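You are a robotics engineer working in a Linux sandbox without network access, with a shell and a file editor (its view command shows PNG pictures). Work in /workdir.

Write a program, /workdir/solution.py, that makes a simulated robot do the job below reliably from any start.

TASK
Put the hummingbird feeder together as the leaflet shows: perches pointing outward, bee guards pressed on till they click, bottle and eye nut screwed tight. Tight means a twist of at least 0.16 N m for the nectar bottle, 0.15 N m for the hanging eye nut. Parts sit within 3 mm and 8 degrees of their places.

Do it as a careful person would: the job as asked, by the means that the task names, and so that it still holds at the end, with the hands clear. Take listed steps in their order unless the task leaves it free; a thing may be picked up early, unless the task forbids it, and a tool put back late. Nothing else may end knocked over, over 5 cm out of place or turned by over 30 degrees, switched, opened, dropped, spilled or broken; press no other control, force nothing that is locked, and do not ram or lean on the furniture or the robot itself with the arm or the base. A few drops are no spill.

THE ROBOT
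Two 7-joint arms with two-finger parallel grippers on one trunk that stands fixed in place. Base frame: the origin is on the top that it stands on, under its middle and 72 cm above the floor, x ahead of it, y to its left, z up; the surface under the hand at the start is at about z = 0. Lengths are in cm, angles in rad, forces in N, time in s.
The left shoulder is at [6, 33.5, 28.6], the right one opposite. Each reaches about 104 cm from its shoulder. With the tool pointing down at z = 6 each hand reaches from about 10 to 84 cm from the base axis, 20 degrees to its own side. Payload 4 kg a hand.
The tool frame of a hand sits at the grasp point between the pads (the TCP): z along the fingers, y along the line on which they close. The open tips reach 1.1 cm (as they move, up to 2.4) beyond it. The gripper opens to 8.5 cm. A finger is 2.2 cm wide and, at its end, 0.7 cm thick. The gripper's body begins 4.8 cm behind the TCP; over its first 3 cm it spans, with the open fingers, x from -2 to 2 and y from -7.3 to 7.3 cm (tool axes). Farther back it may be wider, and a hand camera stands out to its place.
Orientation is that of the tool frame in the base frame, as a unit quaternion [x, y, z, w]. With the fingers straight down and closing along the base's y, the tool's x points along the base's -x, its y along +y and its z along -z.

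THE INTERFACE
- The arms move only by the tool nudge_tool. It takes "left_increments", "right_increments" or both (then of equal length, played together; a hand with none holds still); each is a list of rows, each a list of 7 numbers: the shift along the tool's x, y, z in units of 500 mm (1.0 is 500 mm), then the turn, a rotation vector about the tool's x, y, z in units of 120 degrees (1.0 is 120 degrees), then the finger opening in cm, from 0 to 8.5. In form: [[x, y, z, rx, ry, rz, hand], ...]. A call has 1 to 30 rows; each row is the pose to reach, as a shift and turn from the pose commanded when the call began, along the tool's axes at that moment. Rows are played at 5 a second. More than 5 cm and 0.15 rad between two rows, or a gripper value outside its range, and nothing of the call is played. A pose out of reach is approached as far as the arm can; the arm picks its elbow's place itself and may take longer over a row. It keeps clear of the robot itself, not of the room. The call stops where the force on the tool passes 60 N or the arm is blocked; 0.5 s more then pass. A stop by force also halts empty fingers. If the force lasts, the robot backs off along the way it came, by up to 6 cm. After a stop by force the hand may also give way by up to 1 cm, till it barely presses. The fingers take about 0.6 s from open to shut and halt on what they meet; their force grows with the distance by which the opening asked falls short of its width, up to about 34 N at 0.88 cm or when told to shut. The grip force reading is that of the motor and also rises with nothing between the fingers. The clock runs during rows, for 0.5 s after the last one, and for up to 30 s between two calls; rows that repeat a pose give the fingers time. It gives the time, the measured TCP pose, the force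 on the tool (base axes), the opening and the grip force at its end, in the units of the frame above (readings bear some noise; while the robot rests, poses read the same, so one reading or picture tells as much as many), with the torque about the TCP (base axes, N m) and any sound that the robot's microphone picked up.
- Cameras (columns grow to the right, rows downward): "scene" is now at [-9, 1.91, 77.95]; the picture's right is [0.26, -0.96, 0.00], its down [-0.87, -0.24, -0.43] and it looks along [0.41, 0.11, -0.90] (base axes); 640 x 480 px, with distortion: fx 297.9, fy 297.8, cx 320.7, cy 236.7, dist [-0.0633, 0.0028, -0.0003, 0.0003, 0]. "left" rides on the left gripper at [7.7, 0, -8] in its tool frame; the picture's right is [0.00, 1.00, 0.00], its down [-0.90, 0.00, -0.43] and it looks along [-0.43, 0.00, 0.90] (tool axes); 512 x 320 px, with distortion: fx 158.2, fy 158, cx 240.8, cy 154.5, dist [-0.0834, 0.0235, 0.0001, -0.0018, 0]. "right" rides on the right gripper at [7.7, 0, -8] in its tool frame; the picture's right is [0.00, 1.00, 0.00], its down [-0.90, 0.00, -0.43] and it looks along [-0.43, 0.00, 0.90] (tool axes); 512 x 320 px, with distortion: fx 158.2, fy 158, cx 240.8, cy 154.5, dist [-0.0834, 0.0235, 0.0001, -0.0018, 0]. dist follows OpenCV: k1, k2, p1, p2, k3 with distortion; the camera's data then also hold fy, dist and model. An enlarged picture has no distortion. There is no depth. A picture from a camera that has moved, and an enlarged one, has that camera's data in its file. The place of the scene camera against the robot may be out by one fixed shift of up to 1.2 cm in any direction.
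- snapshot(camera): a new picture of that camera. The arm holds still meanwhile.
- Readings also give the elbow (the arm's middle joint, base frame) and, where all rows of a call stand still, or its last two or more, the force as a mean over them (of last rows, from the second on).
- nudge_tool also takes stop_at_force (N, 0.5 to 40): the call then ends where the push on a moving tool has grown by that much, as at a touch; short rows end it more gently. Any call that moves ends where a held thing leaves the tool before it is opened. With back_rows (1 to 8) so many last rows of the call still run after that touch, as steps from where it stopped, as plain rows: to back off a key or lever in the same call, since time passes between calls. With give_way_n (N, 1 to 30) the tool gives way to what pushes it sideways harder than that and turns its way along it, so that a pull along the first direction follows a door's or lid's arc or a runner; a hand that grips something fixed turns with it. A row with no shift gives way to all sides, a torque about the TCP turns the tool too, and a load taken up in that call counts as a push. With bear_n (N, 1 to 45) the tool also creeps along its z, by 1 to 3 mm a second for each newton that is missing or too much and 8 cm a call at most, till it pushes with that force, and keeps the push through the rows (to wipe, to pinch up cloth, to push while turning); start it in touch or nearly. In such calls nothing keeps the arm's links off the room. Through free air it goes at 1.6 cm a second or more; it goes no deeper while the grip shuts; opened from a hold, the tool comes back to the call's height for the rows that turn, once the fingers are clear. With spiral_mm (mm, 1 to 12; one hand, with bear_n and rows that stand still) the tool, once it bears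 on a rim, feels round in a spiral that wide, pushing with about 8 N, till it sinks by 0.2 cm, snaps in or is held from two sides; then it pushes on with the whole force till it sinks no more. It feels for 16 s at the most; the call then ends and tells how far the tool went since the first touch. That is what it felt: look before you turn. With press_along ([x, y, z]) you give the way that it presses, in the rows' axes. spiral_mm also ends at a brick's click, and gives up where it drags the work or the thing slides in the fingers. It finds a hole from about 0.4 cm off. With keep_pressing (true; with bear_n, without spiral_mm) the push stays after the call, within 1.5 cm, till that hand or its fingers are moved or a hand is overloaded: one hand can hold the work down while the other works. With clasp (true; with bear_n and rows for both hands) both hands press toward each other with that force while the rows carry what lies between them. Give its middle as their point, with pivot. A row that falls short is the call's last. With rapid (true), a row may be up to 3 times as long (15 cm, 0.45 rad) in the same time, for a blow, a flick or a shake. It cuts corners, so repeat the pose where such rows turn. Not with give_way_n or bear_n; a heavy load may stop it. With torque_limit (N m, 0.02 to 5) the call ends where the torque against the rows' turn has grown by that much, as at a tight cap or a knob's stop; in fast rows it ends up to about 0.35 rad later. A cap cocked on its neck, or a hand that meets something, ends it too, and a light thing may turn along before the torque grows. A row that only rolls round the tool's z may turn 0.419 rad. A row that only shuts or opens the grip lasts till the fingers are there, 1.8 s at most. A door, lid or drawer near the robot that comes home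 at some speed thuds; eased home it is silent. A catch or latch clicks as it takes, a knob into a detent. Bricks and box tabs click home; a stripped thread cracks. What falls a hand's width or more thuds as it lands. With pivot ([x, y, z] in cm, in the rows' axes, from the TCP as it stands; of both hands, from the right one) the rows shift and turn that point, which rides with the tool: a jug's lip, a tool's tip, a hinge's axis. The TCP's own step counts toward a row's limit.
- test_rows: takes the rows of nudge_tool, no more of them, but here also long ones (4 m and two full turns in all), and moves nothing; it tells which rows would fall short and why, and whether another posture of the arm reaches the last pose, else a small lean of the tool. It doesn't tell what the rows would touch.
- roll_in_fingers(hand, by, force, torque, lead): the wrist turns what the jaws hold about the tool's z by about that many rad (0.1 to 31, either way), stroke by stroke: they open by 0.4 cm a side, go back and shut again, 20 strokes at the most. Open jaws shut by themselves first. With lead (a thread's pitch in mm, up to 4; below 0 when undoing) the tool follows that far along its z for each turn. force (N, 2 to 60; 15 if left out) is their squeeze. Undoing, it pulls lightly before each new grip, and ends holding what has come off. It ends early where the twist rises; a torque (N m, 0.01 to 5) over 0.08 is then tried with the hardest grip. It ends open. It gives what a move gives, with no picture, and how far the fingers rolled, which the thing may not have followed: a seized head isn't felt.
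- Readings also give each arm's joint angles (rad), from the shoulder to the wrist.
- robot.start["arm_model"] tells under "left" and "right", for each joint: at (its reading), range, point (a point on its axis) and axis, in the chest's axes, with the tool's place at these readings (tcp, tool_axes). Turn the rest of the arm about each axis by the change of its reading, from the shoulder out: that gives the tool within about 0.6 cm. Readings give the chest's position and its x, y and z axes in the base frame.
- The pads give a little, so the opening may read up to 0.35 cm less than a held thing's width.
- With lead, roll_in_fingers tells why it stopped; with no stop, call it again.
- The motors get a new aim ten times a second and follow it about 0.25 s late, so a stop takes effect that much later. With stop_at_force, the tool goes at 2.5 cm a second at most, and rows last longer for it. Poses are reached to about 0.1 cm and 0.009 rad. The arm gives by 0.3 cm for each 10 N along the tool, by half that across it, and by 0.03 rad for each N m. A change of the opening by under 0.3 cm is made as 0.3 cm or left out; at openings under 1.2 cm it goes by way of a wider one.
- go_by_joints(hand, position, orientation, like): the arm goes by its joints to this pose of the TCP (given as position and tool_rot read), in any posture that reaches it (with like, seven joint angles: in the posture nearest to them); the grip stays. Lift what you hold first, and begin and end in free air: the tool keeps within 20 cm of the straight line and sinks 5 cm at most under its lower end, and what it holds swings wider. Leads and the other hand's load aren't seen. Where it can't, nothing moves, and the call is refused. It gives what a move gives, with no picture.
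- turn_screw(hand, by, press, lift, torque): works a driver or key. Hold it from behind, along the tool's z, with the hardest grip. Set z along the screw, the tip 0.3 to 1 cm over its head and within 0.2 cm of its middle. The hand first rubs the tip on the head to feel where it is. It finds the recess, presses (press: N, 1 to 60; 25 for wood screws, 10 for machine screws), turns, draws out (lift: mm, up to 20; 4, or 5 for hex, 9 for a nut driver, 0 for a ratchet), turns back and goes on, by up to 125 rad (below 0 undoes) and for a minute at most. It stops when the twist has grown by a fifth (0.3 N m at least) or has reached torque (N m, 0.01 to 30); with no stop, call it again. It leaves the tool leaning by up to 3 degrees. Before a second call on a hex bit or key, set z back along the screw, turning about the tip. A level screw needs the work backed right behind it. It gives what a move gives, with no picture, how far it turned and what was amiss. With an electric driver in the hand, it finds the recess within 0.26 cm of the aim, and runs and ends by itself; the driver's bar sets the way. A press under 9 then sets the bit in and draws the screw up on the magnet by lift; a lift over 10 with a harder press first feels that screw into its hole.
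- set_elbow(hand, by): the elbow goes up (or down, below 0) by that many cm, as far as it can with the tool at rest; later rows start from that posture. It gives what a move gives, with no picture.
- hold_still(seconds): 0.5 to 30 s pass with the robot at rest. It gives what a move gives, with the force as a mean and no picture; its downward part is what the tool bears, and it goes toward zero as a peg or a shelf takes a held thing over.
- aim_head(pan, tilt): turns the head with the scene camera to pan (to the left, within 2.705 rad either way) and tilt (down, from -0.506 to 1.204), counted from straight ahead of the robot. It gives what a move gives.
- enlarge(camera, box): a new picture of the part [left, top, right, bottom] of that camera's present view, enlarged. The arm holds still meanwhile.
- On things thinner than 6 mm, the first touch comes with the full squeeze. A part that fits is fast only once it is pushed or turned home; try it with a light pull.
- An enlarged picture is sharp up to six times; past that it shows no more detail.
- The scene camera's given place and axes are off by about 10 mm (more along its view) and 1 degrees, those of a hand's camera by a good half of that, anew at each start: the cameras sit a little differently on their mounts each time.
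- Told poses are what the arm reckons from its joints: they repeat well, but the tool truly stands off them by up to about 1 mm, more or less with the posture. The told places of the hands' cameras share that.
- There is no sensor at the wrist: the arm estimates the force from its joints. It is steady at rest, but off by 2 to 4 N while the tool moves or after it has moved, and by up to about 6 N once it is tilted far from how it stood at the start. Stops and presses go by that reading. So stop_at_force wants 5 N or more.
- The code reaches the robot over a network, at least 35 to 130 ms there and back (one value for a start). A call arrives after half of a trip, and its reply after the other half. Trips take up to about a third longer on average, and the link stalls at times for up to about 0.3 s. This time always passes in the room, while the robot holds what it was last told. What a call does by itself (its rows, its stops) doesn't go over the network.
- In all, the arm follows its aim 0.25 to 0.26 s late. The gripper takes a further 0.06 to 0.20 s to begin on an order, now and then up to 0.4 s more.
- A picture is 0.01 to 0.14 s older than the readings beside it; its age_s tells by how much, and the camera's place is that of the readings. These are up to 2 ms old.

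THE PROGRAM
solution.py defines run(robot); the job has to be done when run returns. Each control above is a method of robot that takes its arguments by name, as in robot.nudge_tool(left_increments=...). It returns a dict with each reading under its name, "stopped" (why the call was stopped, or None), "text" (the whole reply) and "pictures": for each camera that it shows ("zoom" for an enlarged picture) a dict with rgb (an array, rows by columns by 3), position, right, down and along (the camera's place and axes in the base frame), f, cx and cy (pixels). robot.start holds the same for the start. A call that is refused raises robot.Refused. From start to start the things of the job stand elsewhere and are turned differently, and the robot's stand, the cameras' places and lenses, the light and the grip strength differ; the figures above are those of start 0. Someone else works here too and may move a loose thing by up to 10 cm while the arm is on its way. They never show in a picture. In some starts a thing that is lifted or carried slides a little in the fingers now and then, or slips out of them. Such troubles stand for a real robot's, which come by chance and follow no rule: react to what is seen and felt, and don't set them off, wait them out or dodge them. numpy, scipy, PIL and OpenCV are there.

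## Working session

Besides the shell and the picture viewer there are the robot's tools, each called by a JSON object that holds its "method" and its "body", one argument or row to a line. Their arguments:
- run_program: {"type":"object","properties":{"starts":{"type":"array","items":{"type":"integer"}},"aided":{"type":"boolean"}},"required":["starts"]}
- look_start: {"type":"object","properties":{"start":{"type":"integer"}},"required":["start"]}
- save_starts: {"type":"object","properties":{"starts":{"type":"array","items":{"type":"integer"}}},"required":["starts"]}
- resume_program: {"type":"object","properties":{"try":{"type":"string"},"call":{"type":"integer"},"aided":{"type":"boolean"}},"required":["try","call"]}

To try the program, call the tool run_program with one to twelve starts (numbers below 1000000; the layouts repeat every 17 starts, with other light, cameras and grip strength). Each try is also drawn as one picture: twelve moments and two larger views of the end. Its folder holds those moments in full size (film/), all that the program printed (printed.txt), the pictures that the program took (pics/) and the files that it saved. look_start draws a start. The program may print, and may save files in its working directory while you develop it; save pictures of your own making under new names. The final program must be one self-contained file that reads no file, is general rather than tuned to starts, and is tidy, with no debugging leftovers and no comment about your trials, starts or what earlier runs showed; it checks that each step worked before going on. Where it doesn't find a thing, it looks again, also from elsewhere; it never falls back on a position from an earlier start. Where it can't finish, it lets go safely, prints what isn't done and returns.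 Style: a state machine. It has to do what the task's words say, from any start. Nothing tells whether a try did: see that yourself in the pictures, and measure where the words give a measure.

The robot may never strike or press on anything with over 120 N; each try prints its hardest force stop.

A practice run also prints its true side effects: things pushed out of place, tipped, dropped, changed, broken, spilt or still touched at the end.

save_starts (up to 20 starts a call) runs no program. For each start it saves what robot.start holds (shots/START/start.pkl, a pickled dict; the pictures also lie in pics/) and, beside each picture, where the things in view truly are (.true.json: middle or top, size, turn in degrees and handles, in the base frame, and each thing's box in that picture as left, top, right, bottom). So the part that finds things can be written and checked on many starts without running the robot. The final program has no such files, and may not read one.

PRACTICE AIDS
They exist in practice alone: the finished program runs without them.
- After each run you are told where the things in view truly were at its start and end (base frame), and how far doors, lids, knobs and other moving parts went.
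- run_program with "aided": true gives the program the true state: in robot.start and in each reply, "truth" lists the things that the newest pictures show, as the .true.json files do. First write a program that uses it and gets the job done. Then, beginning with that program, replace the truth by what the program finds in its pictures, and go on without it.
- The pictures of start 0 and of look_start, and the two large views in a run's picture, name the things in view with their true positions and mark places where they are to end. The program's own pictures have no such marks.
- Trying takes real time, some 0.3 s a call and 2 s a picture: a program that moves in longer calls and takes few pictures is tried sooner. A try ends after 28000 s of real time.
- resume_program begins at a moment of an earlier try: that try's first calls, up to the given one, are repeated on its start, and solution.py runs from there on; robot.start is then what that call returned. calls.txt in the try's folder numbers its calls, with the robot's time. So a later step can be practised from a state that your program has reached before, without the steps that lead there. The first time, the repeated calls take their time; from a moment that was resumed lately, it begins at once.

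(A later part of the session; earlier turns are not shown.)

{"method": "run_program", "body": {
  "starts": [0,4,6,13,9,2]
}}

```text
start 0: the program ran to its end; ended at 296 s after 139 calls; force stops 0; side effects: none; picture: runs/014_start0/film.png
truly, at the start (base frame, cm): feeder basin middle [28.5, 16.4, 2.0], turned -90.0 degrees; basin cover middle [40.5, 36.0, 0.7], turned 55.0 degrees; feeder flower middle [22.9, -20.4, 0.5], turned 104.0 degrees; feeder perch middle [27.3, 65.2, 0.7], turned -171.0 degrees; feeder flower middle [28.4, -3.7, 0.5], turned 117.0 degrees; feeder perch middle [25.6, 31.6, 1.2], turned 154.0 degrees; feeder flower middle [27.9, 2.9, 0.5], turned -122.0 degrees; feeder perch middle [40.7, 50.5, 0.7], turned -23.0 degrees; feeder flower middle [18.6, -12.7, 0.5], turned -122.0 degrees; feeder perch middle [31.9, 40.6, 0.7], turned -117.0 degrees; feeder flower middle [48.1, -24.6, 0.5], turned 75.0 degrees; feeder perch middle [14.0, 32.9, 0.7], turned 151.0 degrees; ant moat middle [43.2, 9.5, 1.1], turned 62.0 degrees; bee guard middle [13.0, 20.1, 0.8], turned -147.0 degrees; bee guard middle [7.2, -12.5, 0.8], turned 1.0 degrees; bee guard middle [15.5, 12.9, 0.8], turned 177.0 degrees
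truly, at the end (base frame, cm): feeder basin middle [28.5, 16.4, 2.0], turned -90.0 degrees; basin cover middle [28.6, 17.0, 2.7], turned 55.0 degrees; feeder flower middle [22.9, -20.4, 0.5], turned 104.0 degrees; feeder perch middle [27.3, 65.2, 0.7], turned -171.0 degrees; feeder flower middle [28.4, -3.7, 0.5], turned 117.0 degrees; feeder perch middle [25.6, 31.6, 1.2], turned 154.0 degrees; feeder flower middle [27.9, 2.9, 0.5], turned -122.0 degrees; feeder perch middle [40.7, 50.5, 0.7], turned -23.0 degrees; feeder flower middle [18.6, -12.7, 0.5], turned -122.0 degrees; feeder perch middle [31.9, 40.6, 0.7], turned -117.0 degrees; feeder flower middle [48.1, -24.6, 0.5], turned 75.0 degrees; feeder perch middle [14.0, 32.9, 0.7], turned 151.0 degrees; ant moat middle [43.2, 9.5, 1.1], turned 62.0 degrees; bee guard middle [13.0, 20.1, 0.8], turned -147.0 degrees; bee guard middle [7.2, -12.5, 0.8], turned 1.0 degrees; bee guard middle [15.5, 12.9, 0.8], turned 177.0 degrees
Trouble: the left arm finds no way to its goal
Trouble: the left arm finds no way to its goal
Trouble: the left arm finds no way to its goal
Not done: bottle, ant moat, eye nut

start 4: the program ran to its end; ended at 895 s after 513 calls; force stops 0; side effects: none; picture: runs/014_start4/film.png
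truly, at the start (base frame, cm): feeder basin middle [53.3, -5.6, 2.0], turned 11.0 degrees; basin cover middle [85.9, -6.9, 0.7], turned 85.0 degrees; feeder flower middle [40.8, 17.4, 0.5], turned 4.0 degrees; feeder perch middle [80.9, 16.8, 1.1], turned 15.0 degrees; feeder flower middle [46.8, 10.5, 0.5], turned -44.0 degrees; feeder perch middle [83.7, -1.0, 0.8], turned -112.0 degrees; feeder flower middle [24.7, 29.6, 0.5], turned 171.0 degrees; feeder perch middle [48.9, 21.0, 0.7], turned 65.0 degrees; feeder flower middle [33.9, 6.7, 0.5], turned 3.0 degrees; feeder perch middle [83.3, 20.9, 0.7], turned -19.0 degrees; feeder flower middle [17.0, 22.5, 0.5], turned -117.0 degrees; feeder perch middle [99.2, 7.5, 0.7], turned 11.0 degrees; ant moat middle [26.0, 19.5, 1.1], turned 17.0 degrees; bee guard middle [16.5, -9.0, 0.8], turned -145.0 degrees; bee guard middle [3.7, 13.6, 0.8], turned -48.0 degrees; bee guard middle [54.1, 11.8, 0.8], turned 98.0 degrees
truly, at the end (base frame, cm): feeder basin middle [53.8, -4.6, 2.0], turned 74.0 degrees; basin cover middle [53.6, -5.2, 2.7], turned 144.0 degrees; feeder flower middle [40.8, 17.4, 0.5], turned 4.0 degrees; feeder perch middle [80.9, 16.8, 1.1], turned 15.0 degrees; feeder flower middle [46.8, 10.5, 0.5], turned -44.0 degrees; feeder perch middle [35.0, 15.0, 0.7], turned -179.0 degrees; feeder flower middle [24.7, 29.6, 0.5], turned 171.0 degrees; feeder perch middle [48.9, 21.0, 0.7], turned 65.0 degrees; feeder flower middle [33.9, 6.7, 0.5], turned 3.0 degrees; feeder perch middle [83.3, 20.9, 0.7], turned -19.0 degrees; feeder flower middle [17.0, 22.5, 0.5], turned -117.0 degrees; feeder perch middle [99.2, 7.5, 0.7], turned 11.0 degrees; ant moat middle [53.6, -5.1, 16.3], turned -114.0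 degrees; bee guard middle [16.5, -9.0, 0.8], turned -145.0 degrees; bee guard middle [3.7, 13.6, 0.8], turned -48.0 degrees; bee guard middle [54.1, 11.8, 0.8], turned 98.0 degrees

start 6: the program ran to its end; ended at 829 s after 496 calls; force stops 0; side effects: none; picture: runs/014_start6/film.png
truly, at the start (base frame, cm): feeder basin middle [28.4, 18.5, 2.0], turned -91.0 degrees; basin cover middle [37.7, 55.6, 0.7], turned 90.0 degrees; feeder flower middle [23.2, -24.0, 0.5], turned -67.0 degrees; feeder perch middle [29.3, 37.4, 1.1], turned 71.0 degrees; feeder flower middle [14.5, 26.5, 0.5], turned -160.0 degrees; feeder perch middle [17.3, 14.9, 0.7], turned -23.0 degrees; feeder flower middle [36.3, 1.7, 0.5], turned -164.0 degrees; feeder flower middle [28.4, -34.0, 0.5], turned 162.0 degrees; feeder perch middle [36.9, 40.0, 0.7], turned 123.0 degrees; feeder flower middle [48.8, -14.2, 0.5], turned -73.0 degrees; feeder perch middle [21.2, 51.0, 1.6], turned -40.0 degrees; ant moat middle [42.4, 18.4, 1.1], turned -145.0 degrees; bee guard middle [30.9, 29.5, 0.8], turned 167.0 degrees; bee guard middle [31.8, 6.7, 0.8], turned 170.0 degrees; bee guard middle [16.6, -19.7, 0.8], turned -48.0 degrees; bee guard middle [21.8, -3.9, 0.8], turned -163.0 degrees
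truly, at the end (base frame, cm): feeder basin middle [30.5, 19.3, 2.0], turned -2.0 degrees; basin cover middle [30.0, 19.3, 2.7], turned 143.0 degrees; feeder flower middle [23.2, -24.0, 0.5], turned -67.0 degrees; feeder perch middle [29.3, 37.4, 1.1], turned 71.0 degrees; feeder flower middle [14.5, 26.5, 0.5], turned -160.0 degrees; feeder perch middle [17.3, 14.9, 0.7], turned -23.0 degrees; feeder flower middle [36.3, 1.7, 0.5], turned -164.0 degrees; feeder flower middle [28.4, -34.0, 0.5], turned 162.0 degrees; feeder perch middle [36.9, 40.0, 0.7], turned 123.0 degrees; feeder flower middle [48.8, -14.2, 0.5], turned -73.0 degrees; feeder perch middle [21.2, 51.0, 1.6], turned -40.0 degrees; ant moat middle [29.9, 19.3, 16.3], turned 25.0 degrees; bee guard middle [30.9, 29.5, 0.8], turned 167.0 degrees; bee guard middle [31.8, 6.7, 0.8], turned 170.0 degrees; bee guard middle [16.6, -19.7, 0.8], turned -48.0 degrees; bee guard middle [21.8, -3.9, 0.8], turned -163.0 degrees
Trouble: the grip on the eye nut is not as planned

start 13: the program ran to its end; ended at 731 s after 394 calls; force stops 0; side effects: none; picture: runs/014_start13/film.png
truly, at the start (base frame, cm): feeder basin middle [49.3, -6.4, 2.0], turned -1.0 degrees; basin cover middle [28.8, 3.9, 0.7], turned 28.0 degrees; feeder flower middle [75.7, -29.2, 0.5], turned -23.0 degrees; feeder perch middle [40.3, -22.9, 0.7], turned -130.0 degrees; feeder flower middle [62.2, -30.8, 0.5], turned 3.0 degrees; feeder perch middle [5.5, -20.6, 0.7], turned -9.0 degrees; feeder flower middle [77.2, -14.9, 0.5], turned 89.0 degrees; feeder perch middle [30.5, -4.5, 0.8], turned 178.0 degrees; feeder flower middle [91.2, -23.7, 0.5], turned -153.0 degrees; feeder perch middle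 [28.6, -19.0, 0.7], turned 146.0 degrees; feeder flower middle [61.2, -21.3, 0.5], turned -176.0 degrees; feeder perch middle [21.3, 9.6, 0.7], turned 166.0 degrees; ant moat middle [67.8, 1.0, 1.1], turned 61.0 degrees; bee guard middle [42.0, 14.9, 0.8], turned 170.0 degrees; bee guard middle [38.2, -12.1, 0.8], turned -159.0 degrees; bee guard middle [48.2, 6.9, 0.8], turned 147.0 degrees
truly, at the end (base frame, cm): feeder basin middle [48.9, -7.1, 2.0], turned -89.0 degrees; basin cover middle [48.8, -6.5, 2.7], turned -88.0 degrees; feeder flower middle [75.7, -29.2, 0.5], turned -23.0 degrees; feeder perch middle [40.3, -22.9, 0.7], turned -130.0 degrees; feeder flower middle [62.2, -30.8, 0.5], turned 3.0 degrees; feeder perch middle [5.5, -20.6, 0.7], turned -9.0 degrees; feeder flower middle [85.6, -19.0, 0.5], turned 94.0 degrees; feeder perch middle [61.9, 12.1, 0.7], turned -180.0 degrees; feeder flower middle [91.2, -23.7, 0.5], turned -153.0 degrees; feeder perch middle [28.6, -19.0, 0.7], turned 146.0 degrees; feeder flower middle [61.2, -21.3, 0.5], turned -176.0 degrees; feeder perch middle [21.3, 9.6, 0.7], turned 166.0 degrees; ant moat middle [48.9, -6.4, 16.3], turned 73.0 degrees; bee guard middle [42.0, 14.9, 0.8], turned 170.0 degrees; bee guard middle [38.2, -12.1, 0.8], turned -159.0 degrees; bee guard middle [48.2, 6.9, 0.8], turned 147.0 degrees
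Trouble: the left arm was stopped on its way: stopped (left hand): the arm was blocked (upper arm on something outside); the commanded pose is now the measured one
Trouble: the left arm was stopped on its way: stopped (left hand): the held thing left the tool; the commanded pose is now the measured one
Trouble: the right arm finds no way to its goal
Not done: eye nut

start 9: the program ran to its end; ended at 821 s after 481 calls; force stops 0; side effects: none; picture: runs/014_start9/film.png
truly, at the start (base frame, cm): feeder basin middle [51.6, 4.7, 2.0], turned -10.0 degrees; basin cover middle [71.6, -3.1, 0.7], turned 101.0 degrees; feeder flower middle [15.5, 11.9, 0.5], turned -56.0 degrees; feeder perch middle [77.0, 16.4, 0.7], turned -153.0 degrees; feeder flower middle [5.6, 18.1, 0.5], turned 106.0 degrees; feeder perch middle [44.7, 23.9, 0.7], turned 149.0 degrees; feeder flower middle [20.7, -18.6, 0.5], turned -47.0 degrees; feeder perch middle [86.9, 1.4, 0.7], turned 126.0 degrees; feeder flower middle [32.7, 4.0, 0.5], turned -83.0 degrees; feeder perch middle [87.9, 23.5, 1.9], turned -168.0 degrees; feeder flower middle [37.3, 12.2, 0.5], turned 73.0 degrees; feeder perch middle [103.8, 14.8, 0.7], turned 50.0 degrees; ant moat middle [38.4, 23.8, 1.1], turned -109.0 degrees; bee guard middle [28.1, -1.9, 0.8], turned -95.0 degrees; bee guard middle [49.1, -11.4, 0.8], turned -99.0 degrees; bee guard middle [28.0, 12.3, 0.8], turned 74.0 degrees
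truly, at the end (base frame, cm): feeder basin middle [51.7, 5.0, 2.0], turned 51.0 degrees; basin cover middle [51.3, 4.5, 2.7], turned -165.0 degrees; feeder flower middle [15.5, 11.9, 0.5], turned -56.0 degrees; feeder perch middle [77.0, 16.4, 0.7], turned -153.0 degrees; feeder flower middle [5.6, 18.1, 0.5], turned 106.0 degrees; feeder perch middle [44.7, 23.9, 0.7], turned 149.0 degrees; feeder flower middle [20.7, -18.6, 0.5], turned -47.0 degrees; feeder perch middle [86.9, 1.4, 0.7], turned 126.0 degrees; feeder flower middle [32.7, 4.0, 0.5], turned -83.0 degrees; feeder perch middle [87.9, 23.5, 1.9], turned -168.0 degrees; feeder flower middle [37.3, 12.2, 0.5], turned 73.0 degrees; feeder perch middle [103.8, 14.8, 0.7], turned 50.0 degrees; ant moat middle [51.3, 4.6, 16.3], turned 45.0 degrees; bee guard middle [28.1, -1.9, 0.8], turned -95.0 degrees; bee guard middle [49.1, -11.4, 0.8], turned -99.0 degrees; bee guard middle [28.0, 12.3, 0.8], turned 74.0 degrees

start 2: the program ran to its end; ended at 1152 s after 625 calls; force stops 0; side effects: none; picture: runs/014_start2/film.png
truly, at the start (base frame, cm): feeder basin middle [36.6, 19.7, 2.0], turned -82.0 degrees; basin cover middle [36.2, 49.1, 0.7], turned 73.0 degrees; feeder flower middle [16.6, 25.8, 0.5], turned -23.0 degrees; feeder perch middle [39.9, 54.1, 0.8], turned -142.0 degrees; feeder flower middle [42.7, -10.3, 0.5], turned 84.0 degrees; feeder perch middle [13.1, 17.6, 0.7], turned -169.0 degrees; feeder flower middle [18.1, 0.4, 0.5], turned 148.0 degrees; feeder perch middle [32.1, 44.0, 1.1], turned -46.0 degrees; feeder flower middle [48.4, -16.8, 0.5], turned 31.0 degrees; feeder perch middle [30.5, 37.2, 0.7], turned 79.0 degrees; feeder flower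 middle [24.2, -22.9, 0.5], turned 149.0 degrees; ant moat middle [16.2, -20.1, 1.1], turned 7.0 degrees; bee guard middle [12.9, 4.8, 0.8], turned 82.0 degrees; bee guard middle [24.2, 0.4, 0.8], turned 9.0 degrees; bee guard middle [38.8, 7.7, 0.8], turned 37.0 degrees; bee guard middle [21.7, 14.7, 0.8], turned -57.0 degrees
truly, at the end (base frame, cm): feeder basin middle [36.3, 20.9, 2.0], turned 127.0 degrees; basin cover middle [36.6, 20.5, 2.7], turned -89.0 degrees; feeder flower middle [16.6, 25.8, 0.5], turned -23.0 degrees; feeder perch middle [32.0, 55.4, 1.1], turned -21.0 degrees; feeder flower middle [42.7, -10.3, 0.5], turned 84.0 degrees; feeder perch middle [13.1, 17.6, 0.7], turned -169.0 degrees; feeder flower middle [18.1, 0.4, 0.5], turned 148.0 degrees; feeder perch middle [52.8, -3.0, 0.7], turned -45.0 degrees; feeder flower middle [48.4, -16.8, 0.5], turned 31.0 degrees; feeder perch middle [30.5, 37.2, 0.7], turned 79.0 degrees; feeder flower middle [24.2, -22.9, 0.5], turned 149.0 degrees; feeder perch middle [19.7, 67.5, 0.7], turned 8.0 degrees; ant moat middle [36.6, 20.4, 16.3], turned -6.0 degrees; bee guard middle [12.9, 4.8, 0.8], turned 82.0 degrees; bee guard middle [24.2, 0.4, 0.8], turned 9.0 degrees; bee guard middle [38.8, 7.7, 0.8], turned 37.0 degrees
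Trouble: the left arm finds no way to its goal
LIMIT
```

```bash
cd /workdir && ls runs | tail -20 && wc -l src/*.py && cat tmp/x5.py
```

```text
011_start0
011_start2
011_start4
011_start6
012_start0
012_start13
012_start2
012_start4
012_start6
012_start9
013_start0
013_start13
013_start4
013_start6
014_start0
014_start13
014_start2
014_start4
014_start6
014_start9
   123 src/a_frames.py
   104 src/b_solids.py
   189 src/c_parts.py
   176 src/d_kin.py
   395 src/e_vision.py
   338 src/f_finding.py
   174 src/g_robot.py
   176 src/h_world.py
   331 src/i_plan.py
   492 src/j_job.py
  2498 total
def setup(job):
    job.todo=[(st,se) for st in STEPS for se in st.seats[:1] if st.kind in (COVER,BOTTLE,MOAT,NUT)]
    D.limit=1150; D.wall=3000; D.most=3
    D.variant=int(abs(job.body.pan)*1e4+abs(job.body.reading['left_position'][0])*100)%2; say('variant',D.variant)
def rd(arm,tag):
    say('    ',D.n,tag,'p',np.array2string(arm.pose[:3,3],precision=2),'q7',arm.q[6],'F',arm.read('contact_force'),'Tz',arm.read('ft_torque')[2],'w',arm.read('grip_width'))
_ins=Job.insert
def insert(self):
    part, plan, arm, step = self.part, self.plan, self.plan.arm, self.step
    if not step.wrench: return _ins(self)
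    seat = self.seat_near(plan.end)
    for spiral in (3,4):
        arm.line(shift(Z * (step.entry + 2.5)) @ seat @ inverse(arm.hold))
        if part.kind is NUT:
            back, ahead = self.pilot.leeway(arm, arm.q, seat[:3,3], arm.width, [part]); say('   leeway',back,ahead)
            by=min(back,max(PI+.2-ahead,0))
            if by: arm.glide(arm.orbit(seat[:3,3],-by)); seat=seat@turn(Z*by)
        tool = self.aim(seat)
        if part.kind is BOTTLE:
            beside=shift(0.75*unit(tool[:3,1]*(1,1,0)))@tool
            arm.line(shift(Z * (step.entry + 0.7)) @ beside, 1.0)
            arm.line(shift(Z * (step.entry - 0.8)) @ beside, 0.15, stop_at_force=7); say('    rim',dz(arm))
            tool=shift(Z*(arm.pose[2,3]-tool[2,3]-step.entry))@tool
            arm.line(shift(Z * (step.entry + 0.5)) @ beside @ inverse(beside) @ shift(beside[:3,3]*(1,1,0)-tool[:3,3]*(1,1,0)) @ tool, 1.0)
        arm.line(shift(Z * (step.entry + 0.5)) @ tool, 1.0)
        arm.line(shift(Z * (step.rest - 0.5)) @ tool, 0.15, stop_at_force=7); say('    touch',dz(arm),'rel',arm.pose[2,3]-tool[2,3])
        arm.bear(9); say('    bear',dz(arm),'rel',arm.pose[2,3]-tool[2,3])
        if part.kind is BOTTLE:
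            if arm.pose[2,3]-tool[2,3]>1.0:
                arm.bear(9,spiral_mm=spiral); say('    rel',arm.pose[2,3]-tool[2,3])
            ok=arm.pose[2,3]-tool[2,3]<1.0
        else:
            rd(arm,'before'); p0=arm.pose; axis=(arm.pose@arm.hold)[:3,3]
            arm.bear(9,arm.orbit(axis,min(PI,ahead+by-.1))); rd(arm,'after'); ok=True
            D.tot=-rotvec(arm.pose[:3,:3]@p0[:3,:3].T)[2]%(2*PI); seat=seat@turn(-Z*D.tot)
        arm.photograph(seat[:3,3]+Z*1.5,6)
        if ok:
            arm.line(shift(Z*.2)@arm.pose)
            self.fast=False; arm.release(plan.place.opening)
            part.pose, part.doubt = shift(Z * step.rest) @ seat, 0.1
            self.world.feeder.append(part); self.body.rest(); self.sight_feeder(arm); self.is_seated(arm,part)
            return self.screw
        arm.line(shift(Z * (step.entry + 1)) @ arm.pose, 0.7)
        self.world.track_feeder(arm.photograph(self.world.basin.middle, 11), [part]); seat = self.seat_near(seat)
    raise Trouble('no entry')
Job.insert=insert
def screw(self):
    part, world, (tips, width) = self.part, self.world, self.step.wrench
    bottle=part.kind is BOTTLE; opening = 7.6 if bottle else 3.8
    above = shift(0, 0, tips + tip_reach(width)) @ pointing(PI / 2)
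    tools = [part.pose @ twin @ above for twin in part.kind.twins]
    arm, tool = self.pilot.stand_over(self.arms_for(part.middle), tools, opening, [part], 8, PI+0.3)
    self.body.rest(); self.sight_feeder(arm)
    axis = part.pose[:3, 3]; tool = shift(*(axis - tool[:3, 3])[:2], 0) @ tool
    arm.line(tool, 0.5, stop_at_force=9)
    back, ahead = self.pilot.leeway(arm, arm.q, axis, opening, [part]); say('   leeway',back,ahead)
    left=min(ahead-.1,PI); tot=0. if bottle else D.tot; F=12; sunk=0; per=[]
    def go(by,step,F,**k):
        nonlocal left,tot
        p0=arm.pose; r=arm.bear(F,arm.roll(by,step),**k); d=(rotvec(p0[:3,:3].T@arm.pose[:3,:3])[2]+.5)%(2*PI)-.5; left-=d; tot+=d; return r
    def regrip(F):
        nonlocal left
        z=arm.pose[2,3]
        arm.line(shift(Z*.03*F)@arm.pose); arm.grip(opening); arm.glide(arm.roll(-PI)); left+=PI
        if abs(arm.pose[2,3]-z)>.12: arm.line(shift(Z*(z-arm.pose[2,3]))@arm.pose)
        world.track_feeder(arm.photograph(world.basin.middle,11))
        arm.grip(0); rd(arm,'shut')
    arm.grip(0); rd(arm,'shut'); stops=0
    for stroke in range(30):
        arm.bear(F); z0=arm.pose[2,3]; t0=tot; rd(arm,'bear')
        near=tot>11.5 if bottle else False
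        r=go(left if not bottle else min(left,max(12.6-tot,.2)),.1 if near else .2,F,torque_limit=.25); rd(arm,f'tot {tot:.2f} sank {z0-arm.pose[2,3]:.2f}'); sunk+=z0-arm.pose[2,3]
        if r['stopped']:
            t=tot; r=go(.3,.05,F,torque_limit=.2); rd(arm,f'again {tot-t:.2f}')
            if r['stopped'] or arm.read('ft_torque')[2]>.3: break
        if bottle and tot>12.4: break
        if not bottle and tot-t0>2.5:
            per.append((z0-arm.pose[2,3])/(tot-t0))
            if len(per)>3 and np.mean(per[-2:])<.3*np.mean(per[:-2]) or sunk>1.4: break
        if left<.6: regrip(F)
    if bottle:
        high=0
        while tot<18.5 and high<2:
            if left<.3: regrip(F)
            go(.2,.07,F); rd(arm,f'slow {tot:.2f}'); high+=arm.read('ft_torque')[2]>.35
    for F in (4,8,12) + ((20,32) if not bottle or D.variant else ()):
        if left<.8: regrip(12)
        arm.bear(F); arm.photograph(world.basin.middle,11)
        for k in range(4):
            go(.15,.05,F); rd(arm,f'F{F} {tot:.2f}')
        arm.photograph(world.basin.middle,11)
    arm.line(shift(Z*.03*F)@arm.pose); arm.grip(opening); rd(arm,'open')
    arm.line(shift(Z * 8) @ arm.pose)
    self.body.rest(); self.sight_feeder(arm)
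    part.pose = self.seat_near(part.pose); self.is_seated(arm,part)
    self.todo.pop(0); self.count.clear(); self.part=None
    return self.choose
Job.screw=screw
```

```bash
cd /workdir && cat src/j_job.py
```

```text
# ---------------------------------------------------------------- the job

class Step:
    """A step of the leaflet: the parts' seats in the basin's frame, and how the parts go in.

    entry: how far above its seat a part meets the feeder.
    rest: how far above its seat it stands before it is pressed or screwed home.
    lean: how far the tool may lean there, in degrees.
    wrench: for a screwed part, the height of the finger tips on it and its width there.
    """

    def __init__(self, kind, circle, height, entry, lean, rest=0.0, wrench=None):
        self.kind, self.entry, self.lean, self.rest, self.wrench = kind, entry, lean * DEG, rest, wrench
        self.seats = [turn(Z * k * FIFTH) @ shift(circle, 0, height) for k in range(kind.count)]


STEPS = (Step(COVER, 0, 2.0, 2.1, 52),
         Step(FLOWER, TUBE_CIRCLE, 2.4, 1.7, 42),
         Step(GUARD, TUBE_CIRCLE, 3.35, 0.85, 52, rest=0.2),
         Step(PERCH, SOCKET_CIRCLE, 1.8, 1.2, 40),
         Step(BOTTLE, 0, 2.1, 1.39, 62, rest=0.75, wrench=(10.9, 5.55)),
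         Step(MOAT, 0, 15.4, 3.0, 45),
         Step(NUT, 0, 17.4, 1.2, 12, rest=1.12, wrench=(1.7, 0.47)))


class Job:
    """The state machine. Each state is a method that returns the next one, or None at the end."""

    def __init__(self, robot):
        self.body, self.world = Body(robot), World()
        self.pilot = Pilot(self.body, self.world)
        self.todo = [(step, seat) for step in STEPS for seat in step.seats]
        self.part = self.plan = self.overview = None
        self.errand = self.fast = self.ready = False
        self.count, self.troubles = collections.Counter(), 0
        self.looks = collections.defaultdict(list)

    def run(self, state):
        while state:
            try:
                state = state()
            except Trouble as trouble:
                print("Trouble:", trouble)
                self.troubles += 1
                state = self.recover if self.troubles < 25 else self.give_up

    def tried(self, what):
        """Counts a try, and tells how many there were since the last part went home."""
        self.count[what] += 1
        return self.count[what]

    @property
    def step(self):
        return self.todo[0][0]

    def seats(self):
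        """The empty seats of the present step, in the base frame."""
        return [self.world.basin.pose @ seat for step, seat in self.todo if step is self.step]

    def seat_goal(self):
        return Goal([seat @ twin for seat in self.seats() for twin in self.step.kind.twins], self.step)

    def seat_near(self, pose):
        return self.step.kind.twin_near(min(self.seats(), key=lambda seat: gap(seat, pose)[0]), pose)

    def arms_for(self, *points):
        """The arms, the one that works more easily at the points first."""
        def strain(arm):
            distances = np.array([norm((point - arm.chain.shoulder)[:2]) for point in points])
            return np.sum(np.maximum(np.abs(distances - 49) - 19, 0)) + 0.05 * distances.sum() + 3 * arm.parked

        return sorted(self.body.arms, key=strain)

    def face(self, point, arms, earlier=(), besides=()):
        """Takes the first of the arms that can do so to a view of a point, and returns it."""
        for arm in arms:
            if self.pilot.face(arm, point, earlier, besides):
                return arm
        raise Trouble(f"no camera gets a view of {point.round()}")

    def looks_at(self, point):
        """The camera poses from which a place was looked at before."""
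        return self.looks[tuple(np.rint(point[:2] / 8))]

    def sight_feeder(self, arm):
        """Makes sure of the feeder's pose, looking from elsewhere if need be; tells whether the arm stayed put."""
        basin, others, earlier = self.world.basin, [arm.load] if arm.load else [], []
        if self.world.track_feeder(arm.photograph(basin.middle, 11), others):
            return True
        while not self.world.find_feeder(arm.photograph(basin.middle, 30), others):
            earlier.append(arm.pose @ arm.mount)
            if len(earlier) > 4:
                raise Trouble("the feeder is not to be found")
            self.face(basin.middle + 12 * Z, [arm], earlier, self.world.feeder)
        return not earlier

    # ------------------------------------------------------------ getting to know the table

    def survey(self):
        """Finds the table, the leaflet, the basin and other large things with the scene camera."""
        for arm in self.body.arms:
            self.pilot.park(arm)
        view = self.overview = self.body.overview(0.3 * np.sin(2 * self.troubles))
        table = find_table(view)
        leaflet = table and find_leaflet(view, table)
        if not leaflet:
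            raise Trouble("the table or the leaflet is not in view")
        spots = grid(table.middle, 76, 0.7)
        basin = find_basin(view, spots[on_table(table, spots, 6)], [leaflet])
        if not basin or basin.score < 0.3:
            raise Trouble("the basin is not in view")
        self.world.feeder, self.world.things = [basin], []
        self.world.set_table(table, leaflet, [arm.chain.shoulder for arm in self.body.arms])
        self.world.observe(view, (COVER, BOTTLE, RACK, STAND, MOAT))
        for thing in self.world.all_but():
            thing.doubt = 3.0
        return self.calibrate

    def calibrate(self):
        """Learns how each hand's camera truly sits, from views of the basin."""
        basin, marks = self.world.basin, {thing: thing.middle for thing in self.world.all_but()}
        for arm in self.arms_for(basin.middle)[::-1]:
            views, poses, arm.eye = [], [], Eye()
            for _ in range(4):
                self.face(basin.middle, [arm], [view.pose for view in views], [basin])
                self.body.rest()
                views.append(arm.photograph(basin.middle, 12.5))
                poses.append(sight_basin(views[-1], basin))
                basin.pose = shift(*poses[-1][:2, 3], 0) @ turn(Z * heading(poses[-1]))
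            if not calibrate_eye(arm.eye, views, poses, basin):
                raise Trouble("the views of the basin do not agree")
        basin.doubt = 0.1
        for thing in [thing for thing in self.world.things if thing.kind in (COVER, RACK, STAND, MOAT)]:
            if thing.doubt > 1:
                arm = self.face(thing.middle, self.arms_for(thing.middle), besides=[thing])
                self.world.observe(arm.photograph(thing.middle, max(thing.solid.radius + 3, 11)), (COVER, BOTTLE, RACK, STAND, MOAT))
        pairs = [(self.overview.project(mark), thing.middle) for thing, mark in marks.items()
                 if thing.doubt < 1 and thing in self.world.all_but()]
        aim_eye(self.overview, *map(np.array, zip(*pairs)))
        return self.take_stock

    def take_stock(self):
        """Finds the loose parts in the scene camera's view, now that the hands have shown how it sits."""
        view, self.overview = self.overview, None
        table = find_table(view)
        leaflet = find_leaflet(view, table) or self.world.of(LEAFLET)[0]
        self.world.set_table(table, leaflet, [arm.chain.shoulder for arm in self.body.arms])
        leaflet.doubt, self.ready = 1.0, True
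        self.world.things = [thing for thing in self.world.things if thing.doubt < 2 or thing.kind in FURNITURE]
        self.world.observe(view)
        cells = grid(table.middle, 76, 4)
        self.world.cells = cells[on_table(table, cells, 2)] + 0.5 * Z
        self.world.visits = 0.5 * self.world.in_sight(view, self.world.cells)
        return self.choose

    # ------------------------------------------------------------ one part after the other

    def choose(self):
        """Picks the next part to work on."""
        if not self.todo:
            return self.finish
        if self.tried("choice") > 80:
            return self.give_up
        known = self.world.of(self.step.kind)
        if not known:
            return self.resurvey if self.tried("search") % 12 == 4 else self.search
        self.part = min(known, key=lambda part: 15 * part.failures + 0.2 * norm(part.middle - self.world.basin.middle)
                        + 4 * self.arms_for(part.middle, self.world.basin.middle)[0].parked - 10 * (part is self.part))
        self.errand = False
        return self.look

    def resurvey(self):
        """Has another look over the whole table."""
        for arm in self.body.arms:
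            self.pilot.park(arm)
        self.world.observe(self.body.overview(0.4 * np.sin(2 * self.tried("survey") - 2)))
        return self.choose

    def search(self):
        """Looks for a missing part: at patches of its colour first, then wherever the hands have looked least."""
        world, kind = self.world, self.step.kind
        hints = [(len(self.looks_at(spot)), -k) for k, (hinted, spot) in enumerate(world.hints) if hinted.colour == kind.colour]
        if hints and min(hints)[0] <= world.visits.min() + 1:
            spot, radius = world.hints.pop(-min(hints)[1])[1], 9
        else:
            closeness = np.exp(-(cdist(world.cells, world.cells) / 9) ** 2)
            spot, radius = world.cells[np.argmax(closeness @ 0.1 ** world.visits)], 13
            world.visits[norm(world.cells - spot) < 7] += 0.3
        self.look_about(spot, radius, self.arms_for(spot), self.looks_at(spot))
        return self.choose

    def look_about(self, point, radius, arms, earlier, besides=()):
        """Brings what is known about a place up to date; returns the arm that looked."""
        arm = self.face(point, arms, earlier, besides)
        self.body.rest()
        view = arm.photograph(point, radius)
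        self.looks_at(point).append(view.pose)
        self.world.observe(view)
        return arm

    def look(self):
        """Has a close look at the part and its neighbours, from two sides if its pose is in doubt."""
        part, world, size = self.part, self.world, self.part.solid.radius
        part.doubt = max(part.doubt, 0.4)
        arm = self.look_about(part.middle, max(10, size + 4), self.arms_for(part.middle, world.basin.middle),
                              self.looks_at(part.middle) * bool(part.failures), [part])
        if part not in world.things:
            return self.choose
        if size < 4:
            first, others = arm.photograph(part.middle, size + 2), neighbours(world.all_but(part), part.middle, 12)
            found = recognise(first, part.kind, part.middle, 0.5, others, [part.pose], 5)
            if found.score > 0.8 * GOOD and (part.kind is PERCH or found.score < 0.65 or not lies_flat(found)):
                self.face(found.middle, [arm], [first.pose], [part])
                self.body.rest()
                second = arm.photograph(found.middle, size + 3)
                found = best_of_both(first, second, found, others)
            if found.score < GOOD:
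                world.things.remove(part)
                world.hints.append((part.kind, part.middle))
                return self.choose
            part.pose, part.score, part.doubt = found.pose, found.score, 0.15
        return self.make_plan

    def make_plan(self):
        """Plans to take the part to its seat; failing that, to clear the way or to lay it down more handily."""
        part, pilot, goal = self.part, self.pilot, self.seat_goal()
        arms = self.arms_for(part.middle, self.world.basin.middle)

        def seat(skip=()):
            return None if self.errand else next(filter(None, (pilot.transfer(arm, part, goal, skip) for arm in arms)), None)

        blockers = self.world.riders(part)
        for attempt in (seat, functools.partial(pilot.set_aside, arms, part)):
            if not blockers:
                self.plan = attempt()
                if self.plan:
                    return self.pick
                bold = attempt(self.world.loose)
                blockers = pilot.in_the_way(bold, part) if bold else []
        part.failures += 1
        if not blockers or self.tried("errand") > 15:
            return self.choose
        self.part = min(blockers, key=lambda thing: thing.failures)
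        self.errand = self.part.kind is not self.step.kind
        return self.look

    def pick(self):
        """Goes to the part, makes sure that it is still there, grips it and lifts it."""
        part, plan, arm = self.part, self.plan, self.plan.arm
        arm.grip(plan.pick.opening)
        self.pilot.go(arm, plan.pick.backed)
        self.body.rest()
        planned = part.pose
        there = self.world.track(arm.photograph(part.middle, part.solid.radius + 1), part)
        if not there or np.greater(gap(planned, part.kind.twin_near(part.pose, planned)), (0.45, 0.2)).any():
            part.failures += 1
            return self.choose if self.tried("pick") > 20 else self.make_plan if there else self.look
        part.pose = part.kind.twin_near(part.pose, planned)
        tool = twisted(part, plan.twist) @ plan.grasp
        tips = moved_balls(tool, finger_balls(plan.width))
        tool = shift(Z * max(0.0, part.cloud[:, 2].min() + 0.1 - (tips[:, 2] - tips[:, 3]).min())) @ tool
        arm.line(tool @ shift(0, 0, -2.5))
        if arm.line(tool, 0.3, stop_at_force=9)["stopped"]:
            arm.line(tool @ shift(0, 0, -BACK))
            raise Trouble(f"the fingers met something on the way to the {part.kind.name}")
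        arm.grip(0)
        if not max(plan.width - 0.55, 0.15) < arm.width < plan.width + 0.4:
            arm.grip(plan.pick.opening)
            arm.line(tool @ shift(0, 0, -BACK))
            raise Trouble(f"the grip on the {part.kind.name} is not as planned")
        self.world.things.remove(part)
        arm.take(part, inverse(arm.pose) @ twisted(part, plan.twist))
        self.count["replan"] = 0
        arm.line(shift(Z * LIFT) @ arm.pose)
        return self.carry

    def carry(self):
        """Takes the part to where it hovers near its goal, and checks the grip on it and the goal."""
        part, plan, arm = self.part, self.plan, self.plan.arm
        arm.check_load()
        self.pilot.go(arm, plan.place.raised)
        self.body.rest()
        arm.check_load()
        view = arm.photograph(carry(arm.pose @ arm.hold, part.solid.middle), part.solid.radius + 1)
        seen = arm.measure_load(view, self.world.all_but())
        if not plan.goal.step:
            return self.set_down
        if not seen:
            self.count["replan"] += 3
            return self.replan
        stayed = self.sight_feeder(arm)
        change = gap(self.seat_near(plan.end) @ inverse(arm.hold), plan.place.tool)
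        return self.insert if stayed and np.less(change, (0.7, 0.17)).all() else self.replan

    def replan(self):
        """Plans anew where to take the held part: to a seat if that is still the aim, else to a clear spot."""
        part, plan, arm = self.part, self.plan, self.plan.arm
        part.pose, grasp = plan.pick.tool @ arm.hold, inverse(arm.hold)
        seats = [self.seat_goal()] if self.tried("replan") < 4 and plan.goal.step else []
        for goal in itertools.chain(seats, self.pilot.resting_places(arm, part)):
            place = self.pilot.placing(arm, part.kind, grasp, plan.width, goal, (), arm.q)
            if place:
                self.plan = Plan(arm, grasp, plan.width, 0.0, goal, plan.pick, place)
                return self.carry
        raise Trouble(f"there is no place for the {part.kind.name}")

    def set_down(self):
        """Lowers the part onto the table and lets go."""
        part, plan, arm = self.part, self.plan, self.plan.arm
        tool = part.kind.lowered(plan.end) @ inverse(arm.hold)
        if (gap(tool, plan.place.tool)[1] > 0.2
                or self.world.clearance(moved_balls(tool, hand_balls(arm.width)), self.body.trunk) < -0.05):
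            tool = plan.place.tool
        tips = moved_balls(tool, finger_balls(arm.width))
        height = min(carry(tool @ arm.hold, part.solid.points)[:, 2].min(), (tips[:, 2] - tips[:, 3]).min())
        arm.line(shift(Z * (1.5 - height)) @ tool)
        arm.line(shift(Z * (-0.02 - height)) @ tool, 0.2, stop_at_force=7)
        arm.release(plan.place.opening)
        part.pose, part.doubt, part.failures = part.kind.at_rest(part.pose)[0], 1.0, 0
        self.world.things.append(part)
        return self.choose

    def aim(self, seat):
        """Measures the held part and the opening below it in one picture; returns the tool's pose for the seat."""
        part, arm, world = self.part, self.plan.arm, self.world
        self.body.rest()
        mouth = seat[:3, 3] + Z * (self.step.entry - 0.5)
        view = arm.photograph(mouth + Z * 1.5, min(part.solid.radius + 2.5, 8))
        arm.measure_load(view, world.all_but(), (0,))
        if part.kind is not COVER:
            motion, score, _ = world.refit_feeder(view.focused(mouth, 2.8), [part], 0.4, SLIDING)
            if score > 0.4:
                seat = motion @ seat
        return seat @ inverse(arm.hold)

    def insert(self):
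        """Lowers the part onto its seat, feeling for the opening if it catches, and lets go."""
        part, plan, arm, step = self.part, self.plan, self.plan.arm, self.step
        seat, clicks = self.seat_near(plan.end), self.body.clicks
        for spiral in (3, 4, 5):
            arm.line(shift(Z * (step.entry + 2.5)) @ seat @ inverse(arm.hold))
            tool = self.aim(seat)
            caught = tool[2, 3] + min(step.rest + 0.4, (step.rest + step.entry) / 2)
            arm.line(shift(Z * (step.entry + 0.6)) @ tool, 1.0)
            arm.line(shift(Z * (step.rest - 0.35)) @ tool, 0.15, stop_at_force=7)
            arm.check_load()
            if arm.pose[2, 3] > caught:
                arm.bear(9, spiral_mm=spiral)
            self.fast = self.body.clicks > clicks if part.kind is GUARD else not step.wrench
            if arm.pose[2, 3] < caught or self.body.clicks > clicks:
                arm.release(plan.place.opening)
                part.pose, part.doubt = shift(Z * step.rest * (not self.fast)) @ seat, 0.1
                self.world.feeder.append(part)
                return self.verify
            arm.line(shift(Z * (step.entry + 1)) @ arm.pose, 0.7)
            arm.check_load()
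            self.world.track_feeder(arm.photograph(self.world.basin.middle, 11), [part])
            seat = self.seat_near(seat)
        self.count["replan"] += 3
        raise Trouble(f"the {part.kind.name} does not go onto its seat")

    def verify(self):
        """Checks in a picture that the part is on its seat, and goes on to fasten it if it needs that."""
        part, world = self.part, self.world
        arm = next(arm for arm in self.body.arms if not arm.parked)
        self.body.rest()
        self.sight_feeder(arm)
        if not self.is_seated(arm, part) and not self.is_seated(self.face(part.middle, [arm], [arm.pose @ arm.mount], world.feeder), part):
            return self.reject
        if not self.fast:
            return self.screw if self.step.wrench else self.press
        self.todo.pop(int(np.argmin([gap(seat, part.pose)[0] for seat in self.seats()])))
        self.count.clear()
        self.part = None
        return self.choose

    def is_seated(self, arm, part):
        """Whether a picture shows a part of the feeder where it should be."""
        view = arm.photograph(part.middle, part.solid.radius + 1.5)
        trial, others = Thing(part.kind, part.pose), self.world.all_but(part)
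        view = view.around(part.middle, part.solid.radius + 1, 60 / part.solid.radius + 10)
        slide(view, trial, 0.3, others)
        fit([trial.expect(SNUG)], [view], reaches_for(view, trial, 0.2), others)
        distance, twist = gap(part.kind.twin_near(trial.pose, part.pose), part.pose)
        return trial.score > 0.4 and trial.seen > 0.25 and distance < 0.4 and twist < 9 * DEG

    def reject(self):
        """Counts a part that is not properly on its seat among the loose ones again."""
        part = self.part
        self.world.feeder.remove(part)
        self.world.things.append(part)
        self.world.hints.append((part.kind, part.middle))
        part.doubt, part.failures = 1.0, part.failures + 1
        return self.look

    def press(self):
        """Pushes a bee guard home with the shut finger tips."""
        part, clicks = self.part, self.body.clicks
        if self.tried("press") % 3 == 0:
            return self.reject
        top = shift(part.pose[:3, 3] + Z * (part.solid.high[2] + tip_reach(0)))
        arm, tool = self.pilot.stand_over(self.arms_for(part.middle), [top @ pointing(k * PI / 4) for k in range(8)], 0, [part], 4)
        self.body.rest()
        before = part.middle
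        self.world.track_feeder(arm.photograph(self.world.basin.middle, 11))
        tool = shift(part.middle - before) @ tool
        arm.line(shift(Z * 0.6) @ tool, 1.0)
        arm.bear(28, [arm.pose] * 12)
        arm.line(shift(Z * BACK) @ tool)
        arm.grip(3)
        self.fast = self.body.clicks > clicks
        part.pose = shift(-Z * self.step.rest * self.fast) @ part.pose
        return self.verify

    def screw(self):
        """Turns the part stroke by stroke until it is tight, bearing down so that the feeder stands still."""
        part, world, (tips, width) = self.part, self.world, self.step.wrench
        opening, period = (8.0, 0.15) if part.kind is BOTTLE else (3.6, PI)
        above = shift(0, 0, tips + tip_reach(width)) @ pointing(PI / 2)
        tools = [self.seat_near(part.pose) @ twin @ above for twin in part.kind.twins]
        arm, tool = self.pilot.stand_over(self.arms_for(part.middle), tools, opening, [part], 8, max(period + 0.3, 1.5))
        for stroke in range(16):
            self.body.rest()
            if not self.sight_feeder(arm):
                return self.screw
            axis = part.pose[:3, 3]
            tool = shift(*(axis - tool[:3, 3])[:2], 0) @ tool
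            if arm.line(tool, 0.5, stop_at_force=9)["stopped"]:
                arm.line(shift(Z * 8) @ tool)
                raise Trouble(f"the fingers met something on the way to the {part.kind.name}")
            back, ahead = self.pilot.leeway(arm, arm.q, axis, opening, [part])
            back = np.floor(max(back - 0.1, 0) / period) * period
            if back and ahead < 3:
                arm.glide(arm.orbit(axis, -back, 0.14))
            arm.grip(0)
            gripped, start = abs(arm.width - width) < 0.4, arm.pose
            self.fast = gripped and self.twist(arm, axis, min(ahead + back * (ahead < 3), 4.1))
            arm.grip(opening)
            tool = turn_about(Z * rotvec(arm.pose[:3, :3] @ tool[:3, :3].T)[2], axis) @ tool
            part.pose = turn_about(Z * rotvec(arm.pose[:3, :3] @ start[:3, :3].T)[2], axis) @ part.pose
            if self.fast or not gripped:
                break
        arm.line(shift(Z * 8) @ tool)
        if not self.fast:
            raise Trouble(f"the {part.kind.name} does not get tight")
        part.pose = self.seat_near(part.pose)
        return self.verify

    def recover(self):
        """After trouble: gets the arms clear, and goes on from how things stand."""
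        for arm in self.body.arms:
            if arm.lost_load:
                lost, arm.load = arm.load, None
                spot = carry(arm.pose @ arm.hold, lost.solid.middle) * (1, 1, 0) + Z
                self.world.hints.append((lost.kind, spot))
                arm.grip(arm.held_width + 1)
                arm.line(shift(Z * 4) @ arm.pose, stop_at_force=10)
                self.look_about(spot, 14, [arm, arm.other], ())
                return self.choose
            if self.pilot.room(arm, arm.q[None], arm.width, arm.cargo, other=arm.other.q)[0] < 0:
                arm.line(shift(Z * 4) @ arm.pose, 0.7, stop_at_force=10)
        if not self.ready:
            return self.survey
        if any(arm.load for arm in self.body.arms):
            return self.replan
        if self.part in self.world.feeder:
            return self.verify
        if self.part:
            self.part.failures += 1
        return self.choose

    def finish(self):
        for arm in self.body.arms:
            self.pilot.park(arm)

    def give_up(self):
        """Lets go safely, gets the hands out of the way and tells what is not done."""
        for arm in self.body.arms:
            with contextlib.suppress(Trouble):
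                if arm.load:
                    drop = carry(arm.pose @ arm.hold, arm.load.solid.points)[:, 2].min()
                    arm.line(shift(-Z * drop) @ arm.pose, 0.5, stop_at_force=7)
                    arm.release(min(arm.width + 1.5, OPEN))
                self.pilot.park(arm)
        print("Not done:", ", ".join(step.kind.name for step, _ in self.todo))


def run(robot):
    job = Job(robot)
    job.run(job.survey)
```

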